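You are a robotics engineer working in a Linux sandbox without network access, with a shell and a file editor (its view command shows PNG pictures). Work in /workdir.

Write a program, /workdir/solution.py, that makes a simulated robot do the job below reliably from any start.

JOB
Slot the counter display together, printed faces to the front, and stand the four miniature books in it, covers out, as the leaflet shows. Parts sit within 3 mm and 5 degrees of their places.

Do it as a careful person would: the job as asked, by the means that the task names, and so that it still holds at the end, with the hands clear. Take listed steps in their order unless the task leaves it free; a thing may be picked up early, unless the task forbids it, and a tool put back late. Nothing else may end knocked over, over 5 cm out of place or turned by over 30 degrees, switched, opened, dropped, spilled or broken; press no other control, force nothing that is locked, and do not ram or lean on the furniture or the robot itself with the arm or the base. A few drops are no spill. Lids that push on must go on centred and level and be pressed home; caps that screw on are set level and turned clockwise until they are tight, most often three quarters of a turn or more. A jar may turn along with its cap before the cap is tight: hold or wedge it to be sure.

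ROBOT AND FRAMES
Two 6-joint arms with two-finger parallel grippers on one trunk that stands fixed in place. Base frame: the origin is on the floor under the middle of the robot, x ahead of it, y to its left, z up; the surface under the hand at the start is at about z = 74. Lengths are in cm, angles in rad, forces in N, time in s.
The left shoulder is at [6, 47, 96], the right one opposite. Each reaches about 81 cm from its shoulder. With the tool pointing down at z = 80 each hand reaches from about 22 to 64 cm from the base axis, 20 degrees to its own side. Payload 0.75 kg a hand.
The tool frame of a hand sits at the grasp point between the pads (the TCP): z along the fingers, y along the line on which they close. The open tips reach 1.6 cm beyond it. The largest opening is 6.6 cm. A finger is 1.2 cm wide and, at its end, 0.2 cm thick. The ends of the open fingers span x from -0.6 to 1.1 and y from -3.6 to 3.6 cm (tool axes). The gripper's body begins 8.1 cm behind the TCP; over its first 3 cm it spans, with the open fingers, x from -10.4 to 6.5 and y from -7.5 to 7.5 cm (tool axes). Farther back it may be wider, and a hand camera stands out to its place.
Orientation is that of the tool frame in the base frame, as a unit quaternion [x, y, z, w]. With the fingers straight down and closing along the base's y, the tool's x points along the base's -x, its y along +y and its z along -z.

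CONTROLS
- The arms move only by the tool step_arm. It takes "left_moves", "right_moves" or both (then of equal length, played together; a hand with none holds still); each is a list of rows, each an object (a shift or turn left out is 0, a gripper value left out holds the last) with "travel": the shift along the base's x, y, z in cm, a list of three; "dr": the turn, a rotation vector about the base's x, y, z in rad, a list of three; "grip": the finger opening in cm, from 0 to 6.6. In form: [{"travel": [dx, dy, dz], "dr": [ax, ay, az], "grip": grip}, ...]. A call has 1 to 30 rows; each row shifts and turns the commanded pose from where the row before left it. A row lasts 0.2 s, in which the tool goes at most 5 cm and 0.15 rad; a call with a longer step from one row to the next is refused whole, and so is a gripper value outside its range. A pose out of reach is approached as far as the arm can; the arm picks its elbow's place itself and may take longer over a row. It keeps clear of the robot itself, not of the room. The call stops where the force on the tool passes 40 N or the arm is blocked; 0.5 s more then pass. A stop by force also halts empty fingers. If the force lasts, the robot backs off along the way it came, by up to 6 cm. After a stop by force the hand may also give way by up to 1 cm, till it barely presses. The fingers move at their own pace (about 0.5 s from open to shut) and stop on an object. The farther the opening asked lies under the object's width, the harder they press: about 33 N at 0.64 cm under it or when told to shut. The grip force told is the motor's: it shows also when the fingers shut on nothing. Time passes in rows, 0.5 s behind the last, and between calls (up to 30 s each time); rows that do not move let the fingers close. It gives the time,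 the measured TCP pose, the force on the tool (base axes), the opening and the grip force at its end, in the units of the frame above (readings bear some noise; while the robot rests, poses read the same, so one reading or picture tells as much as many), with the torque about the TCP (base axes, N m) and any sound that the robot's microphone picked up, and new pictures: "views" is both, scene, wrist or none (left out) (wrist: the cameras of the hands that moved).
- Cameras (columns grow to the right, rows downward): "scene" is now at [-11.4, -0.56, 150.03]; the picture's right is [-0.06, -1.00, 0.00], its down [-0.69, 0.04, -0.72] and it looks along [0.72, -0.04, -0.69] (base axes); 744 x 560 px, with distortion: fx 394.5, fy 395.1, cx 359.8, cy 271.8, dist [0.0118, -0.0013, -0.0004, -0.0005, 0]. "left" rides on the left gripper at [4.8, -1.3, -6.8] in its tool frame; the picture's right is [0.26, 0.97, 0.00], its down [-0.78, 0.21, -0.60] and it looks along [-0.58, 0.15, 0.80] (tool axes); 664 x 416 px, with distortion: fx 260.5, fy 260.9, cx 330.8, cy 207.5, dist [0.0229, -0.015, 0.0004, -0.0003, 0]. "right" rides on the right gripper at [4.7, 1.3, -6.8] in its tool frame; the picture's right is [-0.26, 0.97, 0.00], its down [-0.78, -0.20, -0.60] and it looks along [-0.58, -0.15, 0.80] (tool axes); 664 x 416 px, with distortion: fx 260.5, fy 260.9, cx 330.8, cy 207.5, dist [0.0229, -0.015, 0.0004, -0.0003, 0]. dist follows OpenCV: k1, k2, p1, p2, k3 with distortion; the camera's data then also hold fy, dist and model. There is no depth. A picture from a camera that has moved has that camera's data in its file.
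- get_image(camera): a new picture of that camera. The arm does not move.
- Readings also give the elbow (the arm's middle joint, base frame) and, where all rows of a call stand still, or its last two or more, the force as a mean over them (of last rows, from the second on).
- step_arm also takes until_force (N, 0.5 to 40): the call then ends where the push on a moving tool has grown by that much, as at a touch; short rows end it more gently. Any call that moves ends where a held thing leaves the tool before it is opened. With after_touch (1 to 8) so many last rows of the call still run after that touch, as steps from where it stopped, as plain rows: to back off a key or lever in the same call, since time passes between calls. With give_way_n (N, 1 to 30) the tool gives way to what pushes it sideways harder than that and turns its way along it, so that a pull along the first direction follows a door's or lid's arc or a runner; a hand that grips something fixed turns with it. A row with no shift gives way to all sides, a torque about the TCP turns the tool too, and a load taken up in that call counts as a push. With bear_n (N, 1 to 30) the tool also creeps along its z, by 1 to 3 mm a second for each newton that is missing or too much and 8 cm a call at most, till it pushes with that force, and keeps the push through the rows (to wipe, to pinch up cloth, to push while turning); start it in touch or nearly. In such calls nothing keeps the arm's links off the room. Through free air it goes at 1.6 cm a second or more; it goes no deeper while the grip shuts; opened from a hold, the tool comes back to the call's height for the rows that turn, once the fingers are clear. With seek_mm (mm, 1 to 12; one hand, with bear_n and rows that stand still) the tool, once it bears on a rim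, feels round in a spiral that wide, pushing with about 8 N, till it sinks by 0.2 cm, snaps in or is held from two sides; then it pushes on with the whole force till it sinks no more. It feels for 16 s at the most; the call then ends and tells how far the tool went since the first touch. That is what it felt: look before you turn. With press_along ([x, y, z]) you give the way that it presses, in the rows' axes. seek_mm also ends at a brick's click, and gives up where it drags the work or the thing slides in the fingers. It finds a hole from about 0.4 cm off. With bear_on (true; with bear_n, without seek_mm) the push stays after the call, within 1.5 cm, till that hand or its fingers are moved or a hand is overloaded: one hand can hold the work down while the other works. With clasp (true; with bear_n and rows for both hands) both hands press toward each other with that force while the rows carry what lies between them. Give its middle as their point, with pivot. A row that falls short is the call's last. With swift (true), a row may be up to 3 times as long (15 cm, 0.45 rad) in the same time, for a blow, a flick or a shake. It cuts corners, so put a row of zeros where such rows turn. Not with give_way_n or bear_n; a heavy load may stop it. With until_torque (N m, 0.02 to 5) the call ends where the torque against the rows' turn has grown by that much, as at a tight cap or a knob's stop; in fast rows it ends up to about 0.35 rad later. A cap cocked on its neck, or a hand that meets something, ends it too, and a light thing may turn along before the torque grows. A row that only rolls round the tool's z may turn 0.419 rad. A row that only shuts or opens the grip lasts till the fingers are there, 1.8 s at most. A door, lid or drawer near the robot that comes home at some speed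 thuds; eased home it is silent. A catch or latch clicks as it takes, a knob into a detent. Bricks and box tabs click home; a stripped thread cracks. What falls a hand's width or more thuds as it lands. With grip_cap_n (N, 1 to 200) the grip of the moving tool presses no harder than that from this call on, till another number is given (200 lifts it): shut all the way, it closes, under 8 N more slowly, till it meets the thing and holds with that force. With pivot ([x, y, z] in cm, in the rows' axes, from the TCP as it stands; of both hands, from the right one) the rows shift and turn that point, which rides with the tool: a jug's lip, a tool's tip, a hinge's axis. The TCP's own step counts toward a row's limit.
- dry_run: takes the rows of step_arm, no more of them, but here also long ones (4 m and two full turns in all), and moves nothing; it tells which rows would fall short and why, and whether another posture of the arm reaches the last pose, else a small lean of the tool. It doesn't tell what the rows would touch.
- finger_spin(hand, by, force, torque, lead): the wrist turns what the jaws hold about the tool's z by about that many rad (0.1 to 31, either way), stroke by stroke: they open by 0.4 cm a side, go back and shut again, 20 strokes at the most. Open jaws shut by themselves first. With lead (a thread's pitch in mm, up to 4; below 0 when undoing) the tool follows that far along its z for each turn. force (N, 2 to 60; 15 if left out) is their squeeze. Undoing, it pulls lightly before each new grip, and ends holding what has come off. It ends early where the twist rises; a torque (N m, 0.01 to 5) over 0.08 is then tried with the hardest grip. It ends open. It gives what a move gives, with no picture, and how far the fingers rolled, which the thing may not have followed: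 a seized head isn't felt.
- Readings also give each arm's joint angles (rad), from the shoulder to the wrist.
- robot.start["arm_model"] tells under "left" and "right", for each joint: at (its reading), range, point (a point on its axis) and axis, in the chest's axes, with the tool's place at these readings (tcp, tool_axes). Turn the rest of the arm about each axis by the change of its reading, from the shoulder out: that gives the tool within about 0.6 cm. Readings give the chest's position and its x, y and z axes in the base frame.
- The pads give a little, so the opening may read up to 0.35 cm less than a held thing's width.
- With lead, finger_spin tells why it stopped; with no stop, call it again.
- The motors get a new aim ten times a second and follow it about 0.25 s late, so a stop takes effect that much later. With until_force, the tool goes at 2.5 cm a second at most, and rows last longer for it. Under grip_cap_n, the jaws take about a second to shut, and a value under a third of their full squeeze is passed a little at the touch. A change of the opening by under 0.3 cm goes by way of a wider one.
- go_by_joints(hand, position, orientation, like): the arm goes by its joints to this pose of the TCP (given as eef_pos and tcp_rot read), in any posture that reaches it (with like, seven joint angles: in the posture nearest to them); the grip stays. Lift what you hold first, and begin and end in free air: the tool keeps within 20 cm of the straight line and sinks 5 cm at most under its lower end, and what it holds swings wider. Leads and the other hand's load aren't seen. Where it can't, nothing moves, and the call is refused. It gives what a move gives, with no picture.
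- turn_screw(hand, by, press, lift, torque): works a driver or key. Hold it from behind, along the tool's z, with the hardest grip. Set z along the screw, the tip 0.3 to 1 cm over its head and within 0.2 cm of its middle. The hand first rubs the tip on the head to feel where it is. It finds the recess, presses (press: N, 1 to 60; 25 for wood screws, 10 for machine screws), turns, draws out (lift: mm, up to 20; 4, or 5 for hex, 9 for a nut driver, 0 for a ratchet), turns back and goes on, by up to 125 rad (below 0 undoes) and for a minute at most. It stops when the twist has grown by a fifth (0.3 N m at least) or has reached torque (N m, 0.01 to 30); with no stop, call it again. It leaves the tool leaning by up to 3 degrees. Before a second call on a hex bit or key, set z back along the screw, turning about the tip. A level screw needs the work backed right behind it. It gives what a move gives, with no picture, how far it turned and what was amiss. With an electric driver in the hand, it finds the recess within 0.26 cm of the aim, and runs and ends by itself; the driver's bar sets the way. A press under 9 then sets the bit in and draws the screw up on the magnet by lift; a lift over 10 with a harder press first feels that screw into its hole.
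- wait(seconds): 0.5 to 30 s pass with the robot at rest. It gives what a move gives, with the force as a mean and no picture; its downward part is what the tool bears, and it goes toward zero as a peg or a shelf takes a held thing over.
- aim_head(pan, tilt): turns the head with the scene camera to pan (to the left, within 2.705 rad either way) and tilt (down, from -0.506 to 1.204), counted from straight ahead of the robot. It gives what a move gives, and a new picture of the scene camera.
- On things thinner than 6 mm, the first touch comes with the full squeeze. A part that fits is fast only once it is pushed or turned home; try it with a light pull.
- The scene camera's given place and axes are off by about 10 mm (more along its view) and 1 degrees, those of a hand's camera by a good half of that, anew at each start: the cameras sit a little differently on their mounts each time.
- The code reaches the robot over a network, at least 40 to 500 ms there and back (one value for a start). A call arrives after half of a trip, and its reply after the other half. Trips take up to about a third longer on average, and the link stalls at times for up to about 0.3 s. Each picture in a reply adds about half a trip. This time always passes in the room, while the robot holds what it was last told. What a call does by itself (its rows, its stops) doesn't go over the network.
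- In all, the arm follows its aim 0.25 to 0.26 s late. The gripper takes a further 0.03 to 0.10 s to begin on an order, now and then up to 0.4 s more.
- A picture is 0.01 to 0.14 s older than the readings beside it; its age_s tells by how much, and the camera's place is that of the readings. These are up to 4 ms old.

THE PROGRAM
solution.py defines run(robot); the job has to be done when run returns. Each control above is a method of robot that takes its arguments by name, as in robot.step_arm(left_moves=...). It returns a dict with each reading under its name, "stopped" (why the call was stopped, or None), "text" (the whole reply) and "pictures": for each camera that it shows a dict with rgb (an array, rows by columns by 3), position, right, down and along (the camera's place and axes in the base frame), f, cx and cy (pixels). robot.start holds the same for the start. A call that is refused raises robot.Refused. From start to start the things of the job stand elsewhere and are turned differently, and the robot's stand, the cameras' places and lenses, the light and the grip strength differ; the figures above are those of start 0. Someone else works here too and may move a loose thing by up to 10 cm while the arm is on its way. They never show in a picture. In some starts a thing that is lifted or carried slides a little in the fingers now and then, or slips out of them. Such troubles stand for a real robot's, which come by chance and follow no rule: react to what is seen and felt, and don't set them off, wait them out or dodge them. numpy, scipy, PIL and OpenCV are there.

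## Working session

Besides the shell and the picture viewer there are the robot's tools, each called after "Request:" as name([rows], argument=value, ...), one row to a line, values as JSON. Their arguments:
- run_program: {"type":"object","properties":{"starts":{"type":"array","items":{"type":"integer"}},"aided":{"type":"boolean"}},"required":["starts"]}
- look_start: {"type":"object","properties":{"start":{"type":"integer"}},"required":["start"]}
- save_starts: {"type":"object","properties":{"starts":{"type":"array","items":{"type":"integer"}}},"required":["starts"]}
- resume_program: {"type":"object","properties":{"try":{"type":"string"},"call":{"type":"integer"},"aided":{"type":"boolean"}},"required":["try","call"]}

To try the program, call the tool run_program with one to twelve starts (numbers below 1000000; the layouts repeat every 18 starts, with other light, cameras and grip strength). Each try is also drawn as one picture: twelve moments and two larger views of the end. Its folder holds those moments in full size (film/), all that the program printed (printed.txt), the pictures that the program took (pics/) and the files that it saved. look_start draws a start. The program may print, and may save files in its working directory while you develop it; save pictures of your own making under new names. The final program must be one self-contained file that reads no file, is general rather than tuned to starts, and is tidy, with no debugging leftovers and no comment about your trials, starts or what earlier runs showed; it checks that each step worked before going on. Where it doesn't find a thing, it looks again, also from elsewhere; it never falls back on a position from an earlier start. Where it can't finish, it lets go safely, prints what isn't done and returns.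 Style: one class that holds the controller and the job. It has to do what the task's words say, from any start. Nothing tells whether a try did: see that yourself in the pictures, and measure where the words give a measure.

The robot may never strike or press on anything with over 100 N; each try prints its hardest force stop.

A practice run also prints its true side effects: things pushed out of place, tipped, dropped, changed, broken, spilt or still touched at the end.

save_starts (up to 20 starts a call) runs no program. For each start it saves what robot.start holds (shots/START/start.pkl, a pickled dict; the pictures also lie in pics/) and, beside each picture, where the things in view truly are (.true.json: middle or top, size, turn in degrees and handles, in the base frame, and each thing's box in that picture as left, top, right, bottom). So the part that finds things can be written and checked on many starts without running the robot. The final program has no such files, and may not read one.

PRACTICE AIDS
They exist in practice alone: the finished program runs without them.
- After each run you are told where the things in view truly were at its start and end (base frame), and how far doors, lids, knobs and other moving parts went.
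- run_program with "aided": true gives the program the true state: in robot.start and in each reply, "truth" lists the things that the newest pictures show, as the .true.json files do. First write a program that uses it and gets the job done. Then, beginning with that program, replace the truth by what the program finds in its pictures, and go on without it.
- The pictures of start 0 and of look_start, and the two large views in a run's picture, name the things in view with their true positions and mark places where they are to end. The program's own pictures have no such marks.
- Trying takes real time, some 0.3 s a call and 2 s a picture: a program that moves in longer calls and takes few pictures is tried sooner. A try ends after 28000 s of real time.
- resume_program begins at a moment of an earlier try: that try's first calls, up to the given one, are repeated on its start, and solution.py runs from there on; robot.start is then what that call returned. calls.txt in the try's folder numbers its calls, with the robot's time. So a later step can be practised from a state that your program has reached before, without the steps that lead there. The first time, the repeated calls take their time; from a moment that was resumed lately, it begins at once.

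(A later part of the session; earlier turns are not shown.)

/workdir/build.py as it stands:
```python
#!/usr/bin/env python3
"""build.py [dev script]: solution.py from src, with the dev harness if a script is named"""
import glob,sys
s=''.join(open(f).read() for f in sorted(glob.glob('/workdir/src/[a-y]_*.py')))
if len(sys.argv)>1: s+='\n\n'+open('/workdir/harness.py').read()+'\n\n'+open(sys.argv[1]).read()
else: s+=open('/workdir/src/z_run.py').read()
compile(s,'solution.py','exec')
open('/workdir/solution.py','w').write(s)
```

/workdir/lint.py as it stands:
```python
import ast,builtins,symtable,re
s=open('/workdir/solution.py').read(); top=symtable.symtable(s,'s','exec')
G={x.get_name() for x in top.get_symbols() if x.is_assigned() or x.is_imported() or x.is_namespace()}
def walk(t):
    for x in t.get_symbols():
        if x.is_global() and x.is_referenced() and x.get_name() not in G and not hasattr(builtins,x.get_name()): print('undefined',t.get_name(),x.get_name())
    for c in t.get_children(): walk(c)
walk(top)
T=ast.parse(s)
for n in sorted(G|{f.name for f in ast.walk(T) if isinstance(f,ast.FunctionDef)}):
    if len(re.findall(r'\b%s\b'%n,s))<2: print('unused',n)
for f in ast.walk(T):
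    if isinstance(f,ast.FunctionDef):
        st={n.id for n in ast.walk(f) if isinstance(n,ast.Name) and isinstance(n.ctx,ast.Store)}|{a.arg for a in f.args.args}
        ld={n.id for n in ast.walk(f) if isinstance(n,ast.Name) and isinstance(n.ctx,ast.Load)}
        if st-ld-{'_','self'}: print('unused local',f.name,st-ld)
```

```bash
cd /workdir; ./build.py; python3 lint.py; cp solution.py tmp/final_v17.py; rm -rf tmp/src_v17; cp -r src tmp/src_v17; diff tmp/final_v16.py solution.py; tail -5 solution.py; python3 mock.py "m.assemble(); m.withdraw()" 3 15 | cut -c1-250
```

```text
unused __init__
unused local finger_scores {'edges'}
1300a1301,1307
>     def retreat(self, hand, pose):
>         """Moves the tool slowly toward a pose, as far as the arm reaches."""
>         poses = line(self.pose(hand.name), pose, 0.6)
>         poses = poses[np.minimum.accumulate(self.angles_for(hand, poses)[1]) > -0.1]
>         if len(poses):
>             self.slide(hand, poses[-1], 0.6, free=False)
> 
2039,2041c2046,2051
<         """For poses of the plinth, how far the second nearest of its corners lies inside the table's edge."""
<         ahead = poses[:, 0, :3] @ corners([-8.5, 8.5], [-5.8, 5.8], [0]).T
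<         return np.sort(ahead, axis=1)[:, 1] + poses[:, 0, 3] - self.front
---
>         """For poses of the plinth, how far inside the table's edge the corners lie that have to end on the table.
> 
>         A corner that has left the table may catch on its way back."""
>         feet = corners([-8.5, 8.5], [-5.8, 5.8], [0])
>         feet = feet[np.argsort(feet @ turn(z=WORK_YAW)[0, :3])[1:]]
>         return (poses[:, 0, :3] @ feet.T).min(1) + poses[:, 0, 3] - self.front
2047a2058,2059
>         ways += [[(goal[0, 3] + short, goal[1, 3] + aside, angle) for angle in (yaw, yaw_of(goal))]
>                  for short, aside in product((1.5, 3, 4.5, 6), (-1, 0, 1))]
2066,2067c2078,2081
<         poses = np.array([start, *path]) @ inverse(start) @ self.pose(hand.name)
<         poses[:, 2, 3] += 0.1 + 0.3 * (self.footing(start[None])[0] < 1 and poses[0, 0, 3] < start[0, 3])
---
>         path = np.array([start, start, *path])
>         poses, footing = shift(z=0.1) @ path @ inverse(start) @ self.pose(hand.name), self.footing(path)
>         if footing[0] < 1 and poses[0, 0, 3] < start[0, 3]:
>             poses[footing < 2, 2, 3] += 0.65
2083c2097,2098
<             cost = abs(along) / 2 + abs(tilt) / 4 + 1.2 * self.grasps_used[key]
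---
>             catching = self.footing(start[None])[0] < 1 and poses[0, 0, 3] > start[0, 3]
>             cost = abs(along) / 2 + abs(tilt) / 4 + 1.2 * self.grasps_used[key] + 4 * catching
2250,2252c2265,2269
<         """Whether the held part has slid so far in the fingers that the hand has no room at its seat."""
<         tool = self.over(hand, DROPS.get(hand.held, 0))
<         return np.min(self.hand_room(hand, tool[None], OPENINGS[hand.held][1], self.boxes(self.things()))) < -0.15
---
>         """Whether the held part has slid so far in the fingers that the hand lacks the reach or room to seat it."""
>         name = hand.held
>         tools = np.array([self.over(hand, DROPS.get(name, 0)), self.tool_for(hand, self.seat(name) @ self.porch(name))])
>         room, clear = self.hand_room(hand, tools, OPENINGS[name][1], self.boxes(self.things()))
>         return room.min() < 0.1 or clear[0] < (-0.6 if name in CARDS else -0.15)
2255c2272
<         """Takes a part and holds it over its seat."""
---
>         """Takes a part, anew if it has slid too far in the fingers, and holds it over its seat."""
2257c2274,2275
<         if hand.held and name not in CARDS and self.cramped(hand):
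---
>         cramped = hand.held and self.cramped(hand)
>         if cramped and name not in CARDS:
2259c2277
<         if name in self.fallen or self.awkward(name):
---
>         elif cramped or name in self.fallen or self.awkward(name):
2271c2289
<         if name not in CARDS and self.cramped(hand):
---
>         if self.cramped(hand):
2414c2432,2433
<         """Gets a fallen card into the hand that puts it in, unless that can take it as it stands."""
---
>         """Gets a fallen or badly held card into the hand that puts it in, unless that can take it as it stands."""
>         self.fallen.add(name)
2416d2434
<             self.fallen.add(name)
2539c2557
<                 self.slide(hand, shift(z=rise) @ self.pose(hand.name), 0.6, free=False)
---
>                 self.retreat(hand, shift(z=rise) @ self.pose(hand.name))
2541c2559
<                 self.slide(hand, shift(z=3) @ self.pose(hand.name) @ shift(z=0 if hand.held else -2), 0.6, free=False)
---
>                 self.retreat(hand, shift(z=3) @ self.pose(hand.name) @ shift(z=0 if hand.held else -2))
2544c2562
<         """Sets down whatever is still held, and takes the hands clear."""
---
>         """Sets down whatever is still held, and takes the hands clear.  Each hand has three tries."""
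2547c2565
<         for hand in self.hands.values():
---
>         for hand in 3 * list(self.hands.values()):
        print("Not in place: " + ", ".join(missing) if missing else "The display is assembled and the books are in it.")


def run(robot):
    Assembler(robot).work()
3 [36. -9.] 537s 196p 6cpu step:0.0 t0 | put [  8. -27.] -77 | drag -124 r2.0 f4.4 | left:1.2 t30 | righ:1.6 t40 | step:0.7 t0 | back:0.0 t0 | midd:0.0 t0 | lip:2.2 t0 | head:0.0 t0 | yell:2.0 t35 | gree:1.6 t35 | blue:2.0 t35 | TURN | red:2.3 t0 | p
15 [36.   -5.95] 480s 186p 5cpu drag 119 r2.1 f2.7 | left:1.2 t30 | righ:1.2 t30 | step:0.7 t0 | back:0.5 t10 | midd:0.0 t0 | lip:2.2 t0 | head:0.0 t0 | yell:2.1 t35 | gree:2.0 t35 | blue:2.0 t35 | red:2.6 t25
```

Request:
run_program(starts=[213,214,215,216,217,218,219,220,221,226,228,230])

```text
start 213: the program ran to its end; ended at 901 s after 545 calls; force stops 0; side effects: none; picture: runs/046_start213/film.png
truly, at the start (base frame, cm): display plinth middle [37.5, -5.6, 75.0], turned 93.0 degrees; side panel middle [51.8, 26.8, 82.5], turned -94.0 degrees; side panel middle [51.4, 19.8, 82.5], turned -94.0 degrees; front lip middle [34.3, -30.2, 76.6], turned -94.0 degrees; middle panel middle [54.1, -31.4, 79.2], turned -94.0 degrees; back panel middle [59.9, -31.8, 83.3], turned -94.0 degrees; card step middle [40.8, -30.6, 77.8], turned -94.0 degrees; header sign middle [47.8, -31.0, 78.8], turned -94.0 degrees; red miniature book middle [39.5, 17.8, 78.9], turned 124.0 degrees; green miniature book middle [35.0, 28.6, 78.9], turned 176.0 degrees; yellow miniature book middle [41.5, 29.0, 78.9], turned 176.0 degrees; blue miniature book middle [34.4, 20.1, 78.9], turned 176.0 degrees; cross panel holder middle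 [47.3, -31.0, 75.0], turned -94.0 degrees; side panel holder middle [45.6, 24.1, 75.1], turned -94.0 degrees; counter display leaflet middle [72.7, 4.4, 87.3], turned -91.0 degrees
truly, at the end (base frame, cm): display plinth middle [36.3, -6.7, 75.0], turned -150.0 degrees; side panel middle [29.8, -10.4, 82.3], turned -150.0 degrees; side panel middle [42.8, -2.9, 82.3], turned -150.0 degrees; front lip middle [34.0, -2.6, 77.8], turned -150.0 degrees; middle panel middle [35.9, -5.9, 80.4], turned -150.0 degrees; back panel middle [38.2, -9.9, 84.5], turned -150.0 degrees; card step middle [37.1, -8.0, 79.0], turned 30.0 degrees; header sign middle [38.2, -9.9, 95.0], turned -150.0 degrees; red miniature book middle [40.3, -6.2, 86.1], turned 120.0 degrees; green miniature book middle [34.0, -9.7, 86.1], turned 120.0 degrees; yellow miniature book middle [38.1, -2.5, 80.1], turned 121.0 degrees; blue miniature book middle [31.9, -6.2, 80.1], turned 120.0 degrees; cross panel holder middle [47.3, -31.0, 75.0], turned -94.0 degrees; side panel holder middle [45.6, 24.1, 75.1], turned -94.0 degrees
The display is assembled and the books are in it.

start 214: the program ran to its end; ended at 906 s after 483 calls; force stops 0; side effects: none; picture: runs/046_start214/film.png
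truly, at the start (base frame, cm): display plinth middle [53.8, -1.2, 75.0], turned -63.0 degrees; side panel middle [50.7, 25.9, 82.5], turned -92.0 degrees; side panel middle [50.5, 18.9, 82.5], turned -92.0 degrees; front lip middle [34.3, -27.0, 76.6], turned -87.0 degrees; middle panel middle [54.1, -26.0, 79.2], turned -87.0 degrees; back panel middle [59.9, -25.7, 83.3], turned -87.0 degrees; card step middle [34.9, 0.5, 77.0], turned 100.0 degrees; header sign middle [47.8, -26.3, 78.8], turned -87.0 degrees; red miniature book middle [40.0, 18.4, 78.9], turned 178.0 degrees; green miniature book middle [33.8, 28.0, 78.9], turned 178.0 degrees; yellow miniature book middle [39.5, 26.7, 78.9], turned -5.0 degrees; blue miniature book middle [33.5, 18.6, 78.9], turned 178.0 degrees; side panel holder middle [44.6, 22.9, 75.1], turned -92.0 degrees; cross panel holder middle [47.3, -26.3, 75.0], turned -87.0 degrees; counter display leaflet middle [76.5, -5.1, 87.3], turned -90.0 degrees
truly, at the end (base frame, cm): display plinth middle [36.7, -3.2, 75.0], turned -146.0 degrees; side panel middle [30.4, -7.3, 82.3], turned -146.0 degrees; side panel middle [42.9, 1.1, 82.3], turned -146.0 degrees; front lip middle [34.0, 0.7, 77.8], turned -146.0 degrees; middle panel middle [36.2, -2.5, 80.4], turned -146.0 degrees; back panel middle [38.8, -6.3, 84.5], turned -146.0 degrees; card step middle [37.6, -4.5, 79.0], turned -146.0 degrees; header sign middle [38.7, -6.3, 95.0], turned -146.0 degrees; red miniature book middle [40.6, -2.3, 86.1], turned 124.0 degrees; green miniature book middle [34.6, -6.4, 86.1], turned 125.0 degrees; yellow miniature book middle [38.2, 1.0, 80.1], turned 124.0 degrees; blue miniature book middle [32.2, -3.0, 80.1], turned 124.0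 degrees; cross panel holder middle [47.3, -26.3, 75.0], turned -87.0 degrees; side panel holder middle [44.7, 22.9, 75.1], turned -92.0 degrees
The display is assembled and the books are in it.

start 215: the program ran to its end; ended at 783 s after 450 calls; force stops 0; side effects: none; picture: runs/046_start215/film.png
truly, at the start (base frame, cm): display plinth middle [52.5, -5.1, 75.0], turned -63.0 degrees; side panel middle [52.6, 27.8, 82.5], turned -84.0 degrees; side panel middle [53.2, 20.9, 82.5], turned -84.0 degrees; front lip middle [35.0, -32.8, 76.6], turned -85.0 degrees; middle panel middle [54.8, -31.2, 79.2], turned -85.0 degrees; back panel middle [60.5, -30.7, 83.3], turned -85.0 degrees; card step middle [29.3, -29.7, 77.0], turned 87.0 degrees; header sign middle [48.5, -31.7, 78.8], turned -85.0 degrees; red miniature book middle [42.9, 19.0, 78.9], turned -174.0 degrees; green miniature book middle [33.8, 28.8, 78.9], turned -114.0 degrees; yellow miniature book middle [42.0, 28.4, 78.9], turned -174.0 degrees; blue miniature book middle [36.4, 18.4, 78.9], turned -174.0 degrees; cross panel holder middle [48.0, -31.7, 75.0], turned -85.0 degrees; side panel holder middle [46.9, 24.1, 75.1], turned -84.0 degrees
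truly, at the end (base frame, cm): display plinth middle [36.0, -5.5, 75.0], turned -147.0 degrees; side panel middle [29.8, -9.6, 82.3], turned -147.0 degrees; side panel middle [42.3, -1.3, 82.3], turned -147.0 degrees; front lip middle [33.5, -1.6, 77.8], turned -147.0 degrees; middle panel middle [35.6, -4.8, 80.4], turned -147.0 degrees; back panel middle [38.1, -8.6, 84.5], turned -147.0 degrees; card step middle [36.8, -6.7, 79.0], turned -147.0 degrees; header sign middle [38.2, -8.6, 95.0], turned -147.0 degrees; red miniature book middle [40.0, -4.8, 86.1], turned 123.0 degrees; green miniature book middle [33.9, -8.7, 86.1], turned 123.0 degrees; yellow miniature book middle [37.6, -1.3, 80.1], turned 123.0 degrees; blue miniature book middle [31.5, -5.2, 80.1], turned 123.0 degrees; cross panel holder middle [47.9, -31.7, 75.0], turned -85.0 degrees; side panel holder middle [46.9, 24.1, 75.1], turned -84.0 degrees
The display is assembled and the books are in it.

start 216: the program ran to its end; ended at 1049 s after 635 calls; force stops 0; side effects: none; picture: runs/046_start216/film.png
truly, at the start (base frame, cm): display plinth middle [55.6, 0.5, 75.0], turned 172.0 degrees; side panel middle [54.1, 24.6, 82.5], turned -95.0 degrees; side panel middle [53.4, 17.7, 82.5], turned -95.0 degrees; front lip middle [35.5, -30.0, 76.6], turned -87.0 degrees; middle panel middle [55.2, -28.8, 79.2], turned -87.0 degrees; back panel middle [61.0, -28.5, 83.3], turned -87.0 degrees; card step middle [35.7, -1.2, 77.0], turned -29.0 degrees; header sign middle [49.0, -29.2, 78.8], turned -87.0 degrees; red miniature book middle [42.9, 17.8, 78.9], turned 175.0 degrees; green miniature book middle [38.9, 27.4, 78.9], turned -19.0 degrees; yellow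 miniature book middle [43.8, 27.2, 78.9], turned 175.0 degrees; blue miniature book middle [36.4, 18.5, 78.9], turned 175.0 degrees; cross panel holder middle [48.5, -29.3, 75.0], turned -87.0 degrees; side panel holder middle [47.8, 22.1, 75.1], turned -95.0 degrees
truly, at the end (base frame, cm): display plinth middle [36.7, -5.1, 75.0], turned -146.0 degrees; side panel middle [30.5, -9.3, 82.3], turned -146.0 degrees; side panel middle [43.0, -0.9, 82.3], turned -146.0 degrees; front lip middle [34.2, -1.3, 77.8], turned -146.0 degrees; middle panel middle [36.3, -4.4, 80.4], turned -146.0 degrees; back panel middle [38.8, -8.3, 84.5], turned -146.0 degrees; card step middle [37.5, -6.4, 79.0], turned 34.0 degrees; header sign middle [38.8, -8.3, 95.0], turned -147.0 degrees; red miniature book middle [40.6, -4.4, 86.1], turned 125.0 degrees; green miniature book middle [34.7, -8.4, 86.1], turned 124.0 degrees; yellow miniature book middle [38.3, -0.8, 80.1], turned 124.0 degrees; blue miniature book middle [32.3, -4.8, 80.1], turned 124.0 degrees; cross panel holder middle [48.5, -29.3, 75.0], turned -87.0 degrees; side panel holder middle [47.8, 22.1, 75.1], turned -95.0 degrees
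Trouble: the left arm was stopped: stopped in row 11 (left hand): the held thing left the tool; the commanded pose is now the measured one
The display is assembled and the books are in it.

start 217: the program ran to its end; ended at 968 s after 590 calls; force stops 0; side effects: none; picture: runs/046_start217/film.png
truly, at the start (base frame, cm): display plinth middle [56.9, 3.0, 75.0], turned 85.0 degrees; side panel middle [57.2, 30.4, 82.5], turned -96.0 degrees; side panel middle [56.5, 23.4, 82.5], turned -96.0 degrees; front lip middle [39.5, -21.4, 76.6], turned -90.0 degrees; middle panel middle [59.3, -21.3, 79.2], turned -90.0 degrees; back panel middle [65.1, -21.2, 83.3], turned -90.0 degrees; card step middle [46.0, -21.4, 77.8], turned -90.0 degrees; header sign middle [53.0, -21.3, 78.8], turned -90.0 degrees; red miniature book middle [46.0, 23.7, 78.9], turned 174.0 degrees; green miniature book middle [40.5, 33.7, 78.9], turned 174.0 degrees; yellow miniature book middle [46.9, 33.0, 78.9], turned 174.0 degrees; blue miniature book middle [39.5, 24.4, 78.9], turned 174.0 degrees; cross panel holder middle [52.5, -21.3, 75.0], turned -90.0 degrees; side panel holder middle [50.9, 27.9, 75.1], turned -96.0 degrees
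truly, at the end (base frame, cm): display plinth middle [40.1, 1.4, 75.0], turned -150.0 degrees; side panel middle [33.6, -2.4, 82.3], turned -150.0 degrees; side panel middle [46.5, 5.2, 82.3], turned -150.0 degrees; front lip middle [37.8, 5.4, 77.8], turned -150.0 degrees; middle panel middle [39.7, 2.0, 80.4], turned -150.0 degrees; back panel middle [42.0, -1.9, 84.5], turned -150.0 degrees; card step middle [41.0, 0.0, 79.0], turned 30.0 degrees; header sign middle [42.1, -1.9, 95.0], turned -150.0 degrees; red miniature book middle [44.0, 1.8, 86.1], turned 120.0 degrees; green miniature book middle [37.7, -1.6, 86.1], turned 120.0 degrees; yellow miniature book middle [41.7, 5.5, 80.1], turned 120.0 degrees; blue miniature book middle [35.5, 1.9, 80.1], turned 121.0 degrees; side panel holder middle [50.9, 27.9, 75.1], turned -96.0 degrees; cross panel holder middle [52.6, -21.3, 75.0], turned -90.0 degrees
The display is assembled and the books are in it.

start 218: the program ran to its end; ended at 807 s after 487 calls; force stops 0; side effects: none; picture: runs/046_start218/film.png
truly, at the start (base frame, cm): display plinth middle [55.7, 5.1, 75.0], turned 103.0 degrees; side panel middle [53.8, 32.5, 82.5], turned -91.0 degrees; side panel middle [53.8, 25.5, 82.5], turned -91.0 degrees; front lip middle [35.4, -25.9, 76.6], turned -95.0 degrees; middle panel middle [55.1, -27.7, 79.2], turned -95.0 degrees; back panel middle [60.9, -28.3, 83.3], turned -95.0 degrees; card step middle [38.1, -4.2, 77.0], turned 102.0 degrees; header sign middle [48.9, -27.2, 78.8], turned -95.0 degrees; red miniature book middle [42.1, 23.6, 78.9], turned -112.0 degrees; green miniature book middle [34.9, 33.3, 78.9], turned -111.0 degrees; yellow miniature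 book middle [42.5, 33.2, 78.9], turned -139.0 degrees; blue miniature book middle [36.7, 24.9, 78.9], turned 179.0 degrees; side panel holder middle [47.8, 29.4, 75.1], turned -91.0 degrees; cross panel holder middle [48.4, -27.1, 75.0], turned -95.0 degrees
truly, at the end (base frame, cm): display plinth middle [35.7, -3.6, 75.0], turned -149.0 degrees; side panel middle [29.3, -7.4, 82.3], turned -149.0 degrees; side panel middle [42.2, 0.3, 82.3], turned -149.0 degrees; front lip middle [33.4, 0.4, 77.8], turned -149.0 degrees; middle panel middle [35.3, -2.9, 80.4], turned -149.0 degrees; back panel middle [37.7, -6.8, 84.5], turned -149.0 degrees; card step middle [36.5, -4.9, 79.0], turned -149.0 degrees; header sign middle [37.7, -6.8, 95.0], turned -149.0 degrees; red miniature book middle [39.6, -3.0, 86.1], turned 121.0 degrees; green miniature book middle [33.4, -6.7, 86.1], turned 121.0 degrees; yellow miniature book middle [37.5, 0.5, 80.1], turned 121.0 degrees; blue miniature book middle [31.3, -3.1, 80.1], turned 120.0 degrees; side panel holder middle [47.8, 29.4, 75.1], turned -91.0 degrees; cross panel holder middle [48.2, -27.1, 75.0], turned -95.0 degrees
The display is assembled and the books are in it.

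start 219: the program ran to its end; ended at 862 s after 503 calls; force stops 0; side effects: none; picture: runs/046_start219/film.png
truly, at the start (base frame, cm): display plinth middle [48.7, -12.1, 75.0], turned -24.0 degrees; side panel middle [53.4, 17.2, 82.5], turned -93.0 degrees; side panel middle [53.0, 10.2, 82.5], turned -93.0 degrees; front lip middle [33.6, -45.3, 76.6], turned -77.0 degrees; middle panel middle [52.9, -41.0, 79.2], turned -77.0 degrees; back panel middle [58.5, -39.7, 83.3], turned -77.0 degrees; card step middle [31.8, -16.6, 77.0], turned -86.0 degrees; header sign middle [46.8, -42.4, 78.8], turned -77.0 degrees; red miniature book middle [43.7, 10.8, 78.9], turned -19.0 degrees; green miniature book middle [36.6, 19.8, 78.9], turned 177.0 degrees; yellow miniature book middle [43.1, 19.4, 78.9], turned 177.0 degrees; blue miniature book middle [36.0, 10.4, 78.9], turned 177.0 degrees; side panel holder middle [47.3, 14.5, 75.1], turned -93.0 degrees; cross panel holder middle [46.3, -42.5, 75.0], turned -77.0 degrees
truly, at the end (base frame, cm): display plinth middle [36.0, -9.3, 75.0], turned -147.0 degrees; side panel middle [29.7, -13.4, 82.3], turned -147.0 degrees; side panel middle [42.3, -5.2, 82.3], turned -147.0 degrees; front lip middle [33.5, -5.5, 77.8], turned -147.0 degrees; middle panel middle [35.6, -8.6, 80.4], turned -147.0 degrees; back panel middle [38.1, -12.5, 84.5], turned -146.0 degrees; card step middle [36.9, -10.5, 79.0], turned 33.0 degrees; header sign middle [38.0, -12.5, 95.0], turned -146.0 degrees; red miniature book middle [39.8, -8.5, 86.1], turned 123.0 degrees; green miniature book middle [33.8, -12.7, 86.1], turned 124.0 degrees; yellow miniature book middle [37.5, -5.0, 80.1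], turned 124.0 degrees; blue miniature book middle [31.6, -9.0, 80.1], turned 124.0 degrees; cross panel holder middle [46.2, -42.5, 75.0], turned -77.0 degrees; side panel holder middle [47.3, 14.5, 75.1], turned -93.0 degrees
The display is assembled and the books are in it.

start 220: the program ran to its end; ended at 823 s after 492 calls; force stops 0; side effects: none; picture: runs/046_start220/film.png
truly, at the start (base frame, cm): display plinth middle [46.2, -12.7, 75.0], turned 173.0 degrees; side panel middle [59.8, 14.6, 82.5], turned -100.0 degrees; side panel middle [58.6, 7.7, 82.5], turned -100.0 degrees; front lip middle [41.2, -39.8, 76.6], turned -77.0 degrees; middle panel middle [60.5, -35.4, 79.2], turned -77.0 degrees; back panel middle [66.1, -34.2, 83.3], turned -77.0 degrees; card step middle [43.9, -31.2, 77.8], turned 99.0 degrees; header sign middle [54.3, -36.8, 78.8], turned -77.0 degrees; red miniature book middle [48.1, 8.6, 78.9], turned 170.0 degrees; green miniature book middle [43.3, 18.9, 78.9], turned 170.0 degrees; yellow miniature book middle [49.7, 17.9, 78.9], turned 170.0 degrees; blue miniature book middle [41.2, 7.1, 78.9], turned 158.0 degrees; side panel holder middle [53.4, 12.5, 75.1], turned -100.0 degrees; cross panel holder middle [53.8, -36.9, 75.0], turned -77.0 degrees
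truly, at the end (base frame, cm): display plinth middle [41.6, -11.2, 75.0], turned -152.0 degrees; side panel middle [34.9, -14.8, 82.3], turned -152.0 degrees; side panel middle [48.1, -7.6, 82.3], turned -152.0 degrees; front lip middle [39.4, -7.1, 77.8], turned -152.0 degrees; middle panel middle [41.1, -10.5, 80.4], turned -152.0 degrees; back panel middle [43.3, -14.6, 84.5], turned -152.0 degrees; card step middle [42.2, -12.5, 79.0], turned -152.0 degrees; header sign middle [43.3, -14.6, 95.0], turned -152.0 degrees; red miniature book middle [45.5, -10.8, 86.1], turned 118.0 degrees; green miniature book middle [39.2, -14.2, 86.1], turned 119.0 degrees; yellow miniature book middle [43.6, -7.0, 80.1], turned 117.0 degrees; blue miniature book middle [37.1, -10.4, 80.1], turned 119.0 degrees; cross panel holder middle [54.1, -36.9, 75.0], turned -77.0 degrees; side panel holder middle [53.4, 12.5, 75.1], turned -100.0 degrees
The display is assembled and the books are in it.

start 221: the program ran to its end; ended at 924 s after 553 calls; force stops 0; side effects: none; picture: runs/046_start221/film.png
truly, at the start (base frame, cm): display plinth middle [47.7, -5.4, 75.0], turned 22.0 degrees; side panel middle [51.5, 21.5, 82.5], turned -89.0 degrees; side panel middle [51.6, 14.5, 82.5], turned -89.0 degrees; front lip middle [34.6, -36.3, 76.6], turned -83.0 degrees; middle panel middle [54.2, -33.9, 79.2], turned -83.0 degrees; back panel middle [60.0, -33.3, 83.3], turned -83.0 degrees; card step middle [41.7, -43.5, 77.8], turned -64.0 degrees; header sign middle [48.0, -34.7, 78.8], turned -83.0 degrees; red miniature book middle [41.1, 13.6, 78.9], turned -179.0 degrees; green miniature book middle [34.4, 20.8, 78.9], turned 57.0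 degrees; yellow miniature book middle [41.0, 23.0, 78.9], turned -179.0 degrees; blue miniature book middle [34.6, 13.5, 78.9], turned -179.0 degrees; cross panel holder middle [47.5, -34.7, 75.0], turned -83.0 degrees; side panel holder middle [45.5, 18.3, 75.1], turned -89.0 degrees
truly, at the end (base frame, cm): display plinth middle [37.3, -7.3, 75.0], turned -148.0 degrees; side panel middle [30.9, -11.2, 82.3], turned -148.0 degrees; side panel middle [43.7, -3.4, 82.3], turned -148.0 degrees; front lip middle [34.9, -3.4, 77.8], turned -149.0 degrees; middle panel middle [36.9, -6.6, 80.4], turned -148.0 degrees; back panel middle [39.3, -10.6, 84.5], turned -148.0 degrees; card step middle [38.2, -8.6, 79.0], turned 32.0 degrees; header sign middle [39.3, -10.6, 95.0], turned -148.0 degrees; red miniature book middle [41.1, -6.7, 86.1], turned 122.0 degrees; green miniature book middle [35.0, -10.4, 86.1], turned 122.0 degrees; yellow miniature book middle [39.1, -3.0, 80.1], turned 122.0 degrees; blue miniature book middle [32.9, -6.8, 80.1], turned 121.0 degrees; cross panel holder middle [47.5, -34.7, 75.0], turned -83.0 degrees; side panel holder middle [45.6, 18.3, 75.1], turned -89.0 degrees
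Trouble: the plinth is not where it was
The display is assembled and the books are in it.

start 226: the program ran to its end; ended at 982 s after 572 calls; force stops 0; side effects: none; picture: runs/046_start226/film.png
truly, at the start (base frame, cm): display plinth middle [46.4, 3.2, 75.0], turned -139.0 degrees; side panel middle [57.0, 32.1, 82.5], turned -84.0 degrees; side panel middle [57.8, 25.2, 82.5], turned -84.0 degrees; front lip middle [38.2, -25.4, 76.6], turned -83.0 degrees; middle panel middle [57.8, -23.2, 79.2], turned -83.0 degrees; back panel middle [63.6, -22.5, 83.3], turned -83.0 degrees; card step middle [45.1, -29.9, 77.8], turned -81.0 degrees; header sign middle [51.6, -23.9, 78.8], turned -83.0 degrees; red miniature book middle [47.4, 23.2, 78.9], turned -174.0 degrees; green miniature book middle [41.4, 33.5, 78.9], turned 72.0 degrees; yellow miniature book middle [47.3, 34.3, 78.9], turned -161.0 degrees; blue miniature book middle [41.0, 22.4, 78.9], turned -174.0 degrees; side panel holder middle [51.4, 28.3, 75.1], turned -84.0 degrees; cross panel holder middle [51.1, -24.0, 75.0], turned -83.0 degrees
truly, at the end (base frame, cm): display plinth middle [41.1, -1.6, 75.0], turned -149.0 degrees; side panel middle [34.7, -5.5, 82.3], turned -149.0 degrees; side panel middle [47.6, 2.2, 82.3], turned -149.0 degrees; front lip middle [38.8, 2.3, 77.8], turned -149.0 degrees; middle panel middle [40.7, -1.0, 80.4], turned -149.0 degrees; back panel middle [43.1, -4.9, 84.5], turned -149.0 degrees; card step middle [41.8, -2.9, 79.0], turned 31.0 degrees; header sign middle [43.0, -5.0, 95.0], turned -149.0 degrees; red miniature book middle [45.1, -1.1, 86.1], turned 121.0 degrees; green miniature book middle [38.8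, -4.8, 86.1], turned 121.0 degrees; yellow miniature book middle [42.9, 2.6, 80.1], turned 121.0 degrees; blue miniature book middle [36.7, -1.2, 80.1], turned 122.0 degrees; side panel holder middle [51.4, 28.3, 75.1], turned -84.0 degrees; cross panel holder middle [51.1, -23.9, 75.0], turned -83.0 degrees
The display is assembled and the books are in it.

start 228: the program ran to its end; ended at 882 s after 557 calls; force stops 0; side effects: none; picture: runs/046_start228/film.png
truly, at the start (base frame, cm): display plinth middle [47.3, -0.1, 75.0], turned 40.0 degrees; side panel middle [54.0, 31.7, 82.5], turned -88.0 degrees; side panel middle [54.2, 24.7, 82.5], turned -88.0 degrees; front lip middle [34.5, -30.6, 76.6], turned -75.0 degrees; middle panel middle [53.6, -25.6, 79.2], turned -75.0 degrees; back panel middle [59.2, -24.1, 83.3], turned -75.0 degrees; card step middle [40.2, -27.6, 77.8], turned 98.0 degrees; header sign middle [47.5, -27.2, 78.8], turned -75.0 degrees; red miniature book middle [43.7, 23.5, 78.9], turned -178.0 degrees; green miniature book middle [35.3, 30.6, 78.9], turned -159.0 degrees; yellow miniature book middle [43.4, 32.9, 78.9], turned -178.0 degrees; blue miniature book middle [37.2, 23.3, 78.9], turned -178.0 degrees; cross panel holder middle [47.0, -27.3, 75.0], turned -75.0 degrees; side panel holder middle [48.1, 28.4, 75.1], turned -88.0 degrees
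truly, at the end (base frame, cm): display plinth middle [35.6, -6.1, 75.0], turned -152.0 degrees; side panel middle [29.0, -9.7, 82.3], turned -151.0 degrees; side panel middle [42.2, -2.5, 82.3], turned -151.0 degrees; front lip middle [33.4, -2.1, 77.8], turned -151.0 degrees; middle panel middle [35.3, -5.4, 80.4], turned -152.0 degrees; back panel middle [37.5, -9.4, 84.5], turned -151.0 degrees; card step middle [36.4, -7.4, 79.0], turned -151.0 degrees; header sign middle [37.4, -9.5, 95.0], turned -151.0 degrees; red miniature book middle [39.6, -5.7, 86.1], turned 119.0 degrees; green miniature book middle [33.2, -9.2, 86.1], turned 119.0 degrees; yellow miniature book middle [37.5, -2.1, 80.1], turned 119.0 degrees; blue miniature book middle [31.2, -5.5, 80.1], turned 119.0 degrees; side panel holder middle [48.1, 28.4, 75.1], turned -88.0 degrees; cross panel holder middle [47.0, -27.3, 75.0], turned -75.0 degrees
The display is assembled and the books are in it.

start 230: the program ran to its end; ended at 880 s after 519 calls; force stops 0; side effects: none; picture: runs/046_start230/film.png
truly, at the start (base frame, cm): display plinth middle [54.1, 4.6, 75.0], turned -179.0 degrees; side panel middle [57.6, 31.8, 82.5], turned -83.0 degrees; side panel middle [58.5, 24.9, 82.5], turned -83.0 degrees; front lip middle [39.6, -17.4, 76.6], turned -103.0 degrees; middle panel middle [58.9, -21.7, 79.2], turned -103.0 degrees; back panel middle [64.5, -23.0, 83.3], turned -103.0 degrees; card step middle [45.4, -22.0, 77.8], turned -77.0 degrees; header sign middle [52.7, -20.3, 78.8], turned -103.0 degrees; red miniature book middle [48.2, 22.7, 78.9], turned -173.0 degrees; green miniature book middle [40.5, 31.2, 78.9], turned -173.0 degrees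; yellow miniature book middle [47.0, 32.0, 78.9], turned -173.0 degrees; blue miniature book middle [41.7, 21.8, 78.9], turned -173.0 degrees; cross panel holder middle [52.2, -20.2, 75.0], turned -103.0 degrees; side panel holder middle [52.1, 27.9, 75.1], turned -83.0 degrees
truly, at the end (base frame, cm): display plinth middle [39.4, 3.1, 75.0], turned -151.0 degrees; side panel middle [32.8, -0.5, 82.3], turned -151.0 degrees; side panel middle [45.9, 6.7, 82.3], turned -151.0 degrees; front lip middle [37.1, 7.1, 77.8], turned -151.0 degrees; middle panel middle [38.9, 3.8, 80.4], turned -151.0 degrees; back panel middle [41.2, -0.3, 84.5], turned -151.0 degrees; card step middle [40.1, 1.8, 79.0], turned 29.0 degrees; header sign middle [41.2, -0.2, 95.0], turned -151.0 degrees; red miniature book middle [43.2, 3.5, 86.1], turned 119.0 degrees; green miniature book middle [36.9, 0.1, 86.1], turned 120.0 degrees; yellow miniature book middle [41.1, 7.2, 80.1], turned 119.0 degrees; blue miniature book middle [35.0, 3.7, 80.1], turned 120.0 degrees; side panel holder middle [52.1, 27.9, 75.1], turned -83.0 degrees; cross panel holder middle [52.2, -20.2, 75.0], turned -103.0 degrees
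Trouble: the left arm was stopped: stopped in row 11 (left hand): the held thing left the tool; the commanded pose is now the measured one
The display is assembled and the books are in it.
```

```bash
cd /workdir && cat > tmp/e046.txt << 'EOF'
213 36.3 -6.7 75.0 -150 29.8 -10.4 82.3 -150 42.8 -2.9 82.3 -150 34.0 -2.6 77.8 -150 35.9 -5.9 80.4 -150 38.2 -9.9 84.5 -150 37.1 -8.0 79.0 30 38.2 -9.9 95.0 -150 40.3 -6.2 86.1 120 34.0 -9.7 86.1 120 38.1 -2.5 80.1 121 31.9 -6.2 80.1 120
214 36.7 -3.2 75.0 -146 30.4 -7.3 82.3 -146 42.9 1.1 82.3 -146 34.0 0.7 77.8 -146 36.2 -2.5 80.4 -146 38.8 -6.3 84.5 -146 37.6 -4.5 79.0 -146 38.7 -6.3 95.0 -146 40.6 -2.3 86.1 124 34.6 -6.4 86.1 125 38.2 1.0 80.1 124 32.2 -3.0 80.1 124
215 36.0 -5.5 75.0 -147 29.8 -9.6 82.3 -147 42.3 -1.3 82.3 -147 33.5 -1.6 77.8 -147 35.6 -4.8 80.4 -147 38.1 -8.6 84.5 -147 36.8 -6.7 79.0 -147 38.2 -8.6 95.0 -147 40.0 -4.8 86.1 123 33.9 -8.7 86.1 123 37.6 -1.3 80.1 123 31.5 -5.2 80.1 123
216 36.7 -5.1 75.0 -146 30.5 -9.3 82.3 -146 43.0 -0.9 82.3 -146 34.2 -1.3 77.8 -146 36.3 -4.4 80.4 -146 38.8 -8.3 84.5 -146 37.5 -6.4 79.0 34 38.8 -8.3 95.0 -147 40.6 -4.4 86.1 125 34.7 -8.4 86.1 124 38.3 -0.8 80.1 124 32.3 -4.8 80.1 124
217 40.1 1.4 75.0 -150 33.6 -2.4 82.3 -150 46.5 5.2 82.3 -150 37.8 5.4 77.8 -150 39.7 2.0 80.4 -150 42.0 -1.9 84.5 -150 41.0 0.0 79.0 30 42.1 -1.9 95.0 -150 44.0 1.8 86.1 120 37.7 -1.6 86.1 120 41.7 5.5 80.1 120 35.5 1.9 80.1 121
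218 35.7 -3.6 75.0 -149 29.3 -7.4 82.3 -149 42.2 0.3 82.3 -149 33.4 0.4 77.8 -149 35.3 -2.9 80.4 -149 37.7 -6.8 84.5 -149 36.5 -4.9 79.0 -149 37.7 -6.8 95.0 -149 39.6 -3.0 86.1 121 33.4 -6.7 86.1 121 37.5 0.5 80.1 121 31.3 -3.1 80.1 120
219 36.0 -9.3 75.0 -147 29.7 -13.4 82.3 -147 42.3 -5.2 82.3 -147 33.5 -5.5 77.8 -147 35.6 -8.6 80.4 -147 38.1 -12.5 84.5 -146 36.9 -10.5 79.0 33 38.0 -12.5 95.0 -146 39.8 -8.5 86.1 123 33.8 -12.7 86.1 124 37.5 -5.0 80.1 124 31.6 -9.0 80.1 124
220 41.6 -11.2 75.0 -152 34.9 -14.8 82.3 -152 48.1 -7.6 82.3 -152 39.4 -7.1 77.8 -152 41.1 -10.5 80.4 -152 43.3 -14.6 84.5 -152 42.2 -12.5 79.0 -152 43.3 -14.6 95.0 -152 45.5 -10.8 86.1 118 39.2 -14.2 86.1 119 43.6 -7.0 80.1 117 37.1 -10.4 80.1 119
221 37.3 -7.3 75.0 -148 30.9 -11.2 82.3 -148 43.7 -3.4 82.3 -148 34.9 -3.4 77.8 -149 36.9 -6.6 80.4 -148 39.3 -10.6 84.5 -148 38.2 -8.6 79.0 32 39.3 -10.6 95.0 -148 41.1 -6.7 86.1 122 35.0 -10.4 86.1 122 39.1 -3.0 80.1 122 32.9 -6.8 80.1 121
226 41.1 -1.6 75.0 -149 34.7 -5.5 82.3 -149 47.6 2.2 82.3 -149 38.8 2.3 77.8 -149 40.7 -1.0 80.4 -149 43.1 -4.9 84.5 -149 41.8 -2.9 79.0 31 43.0 -5.0 95.0 -149 45.1 -1.1 86.1 121 38.8 -4.8 86.1 121 42.9 2.6 80.1 121 36.7 -1.2 80.1 122
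228 35.6 -6.1 75.0 -152 29.0 -9.7 82.3 -151 42.2 -2.5 82.3 -151 33.4 -2.1 77.8 -151 35.3 -5.4 80.4 -152 37.5 -9.4 84.5 -151 36.4 -7.4 79.0 -151 37.4 -9.5 95.0 -151 39.6 -5.7 86.1 119 33.2 -9.2 86.1 119 37.5 -2.1 80.1 119 31.2 -5.5 80.1 119
230 39.4 3.1 75.0 -151 32.8 -0.5 82.3 -151 45.9 6.7 82.3 -151 37.1 7.1 77.8 -151 38.9 3.8 80.4 -151 41.2 -0.3 84.5 -151 40.1 1.8 79.0 29 41.2 -0.2 95.0 -151 43.2 3.5 86.1 119 36.9 0.1 86.1 120 41.1 7.2 80.1 119 35.0 3.7 80.1 120
EOF
cat chk.py; python3 chk.py tmp/e046.txt; cmp solution.py tmp/final_v17.py && echo same; wc solution.py
```

```text
"""offsets from the seats, from end states pasted into a file: start; then x y z yaw for plinth side side lip middle back step header red green yellow blue"""
import sys,re
exec(open('/workdir/solution.py').read())
N=['plinth','right side','left side','lip','middle','back','step','header',*BOOKS]; SH=make_shapes()
for l in open(sys.argv[1]):
    v=list(map(float,re.findall(r'-?\d+\.?\d*',l)))
    if len(v)!=49: print('bad',l[:10],len(v)); continue
    r=np.array(v[1:]).reshape(12,4); P=shift(*r[0,:3])@turn(z=r[0,3])@shift(z=-1); w=[]
    for n,q in zip(N[1:],r[1:]):
        c=carry(inverse(P@SEATS[n]),q[:3])-[0,0,SH[n].high[2]/2]; a=wrap(q[3]+90*(n in SIDES+BOOKS)-yaw_of(P@SEATS[n]))
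        w.append((np.linalg.norm(c),abs(wrap(2*a)/2 if n=='step' else a),n))
    print(int(v[0]),'worst %.2f cm (%s), %.0f deg'%(max(w)[0],max(w)[2],max(x[1] for x in w)))
213 worst 0.13 cm (lip), 1 deg
214 worst 0.17 cm (lip), 1 deg
215 worst 0.16 cm (red), 0 deg
216 worst 0.15 cm (green), 1 deg
217 worst 0.18 cm (yellow), 1 deg
218 worst 0.10 cm (yellow), 1 deg
219 worst 0.18 cm (green), 1 deg
220 worst 0.17 cm (yellow), 1 deg
221 worst 0.21 cm (yellow), 1 deg
226 worst 0.16 cm (red), 1 deg
228 worst 0.13 cm (back), 1 deg
230 worst 0.16 cm (yellow), 1 deg
same
  2595  17232 138917 solution.py
```

```bash
cd /workdir && for s in 216 230 221; do echo == $s; cat runs/046_start$s/printed.txt | tail -20; ls runs/046_start$s | head; grep -n -i -E "left the|leaves|slip|thud|stopped" runs/046_start$s/calls.txt | head; done
```

```text
== 216
Trouble: the left arm was stopped: stopped in row 11 (left hand): the held thing left the tool; the commanded pose is now the measured one
The display is assembled and the books are in it.
calls.txt
film
film.png
pics
printed.txt
solution.py
== 230
Trouble: the left arm was stopped: stopped in row 11 (left hand): the held thing left the tool; the commanded pose is now the measured one
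The display is assembled and the books are in it.
calls.txt
film
film.png
pics
printed.txt
solution.py
== 221
Trouble: the plinth is not where it was
The display is assembled and the books are in it.
calls.txt
film
film.png
pics
printed.txt
solution.py
```

```bash
cd /workdir; cmp solution.py tmp/final_v17.py && cmp solution.py runs/046_start216/solution.py && echo same; cat sheet.py; for s in 216 230; do echo == $s; wc -l runs/046_start$s/calls.txt; head -3 runs/046_start$s/calls.txt | cut -c1-200; ls runs/046_start$s/pics/*.png | wc -l; ls runs/046_start$s/film; done; grep -n -E "open\(|truth|imwrite|\.save\(|pickle|^class " solution.py
```

```text
same
#!/usr/bin/env python3
import sys,cv2,numpy as np
def sheet(ims,cols=2,out='tmp/a.png'):
    h=max(i.shape[0] for i in ims);w=max(i.shape[1] for i in ims)
    ims=[cv2.copyMakeBorder(i,0,h-i.shape[0],0,w-i.shape[1],cv2.BORDER_CONSTANT) for i in ims]
    while len(ims)%cols: ims.append(ims[0]*0)
    cv2.imwrite(out,np.vstack([np.hstack(ims[i:i+cols]) for i in range(0,len(ims),cols)]))
if __name__=='__main__':
    import glob
    out,run=sys.argv[1:3]
    ims=[]
    for n in sys.argv[3:]:
        f=glob.glob(f'runs/{run}*/pics/{n}*.png')[0]
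        im=cv2.imread(f); im=np.clip(im*1.3,0,255).astype('u1'); cv2.putText(im,f.split('/')[-1],(5,15),0,.5,(0,255,255)); ims.append(im)
    sheet(ims,out=f'tmp/{out}.png')
== 216
635 runs/046_start216/calls.txt
1 1.2 s aim_head
2 2.5 s step_arm
3 3.9 s step_arm
308
00_0s.png
01_63s.png
02_155s.png
03_258s.png
04_445s.png
05_564s.png
06_670s.png
07_778s.png
08_865s.png
09_900s.png
10_984s.png
11_1049s.png
== 230
519 runs/046_start230/calls.txt
1 1.2 s aim_head
2 2.5 s step_arm
3 3.7 s step_arm
254
00_0s.png
01_42s.png
02_109s.png
03_163s.png
04_282s.png
05_399s.png
06_506s.png
07_555s.png
08_654s.png
09_745s.png
10_818s.png
11_880s.png
1176:class Assembler:
```

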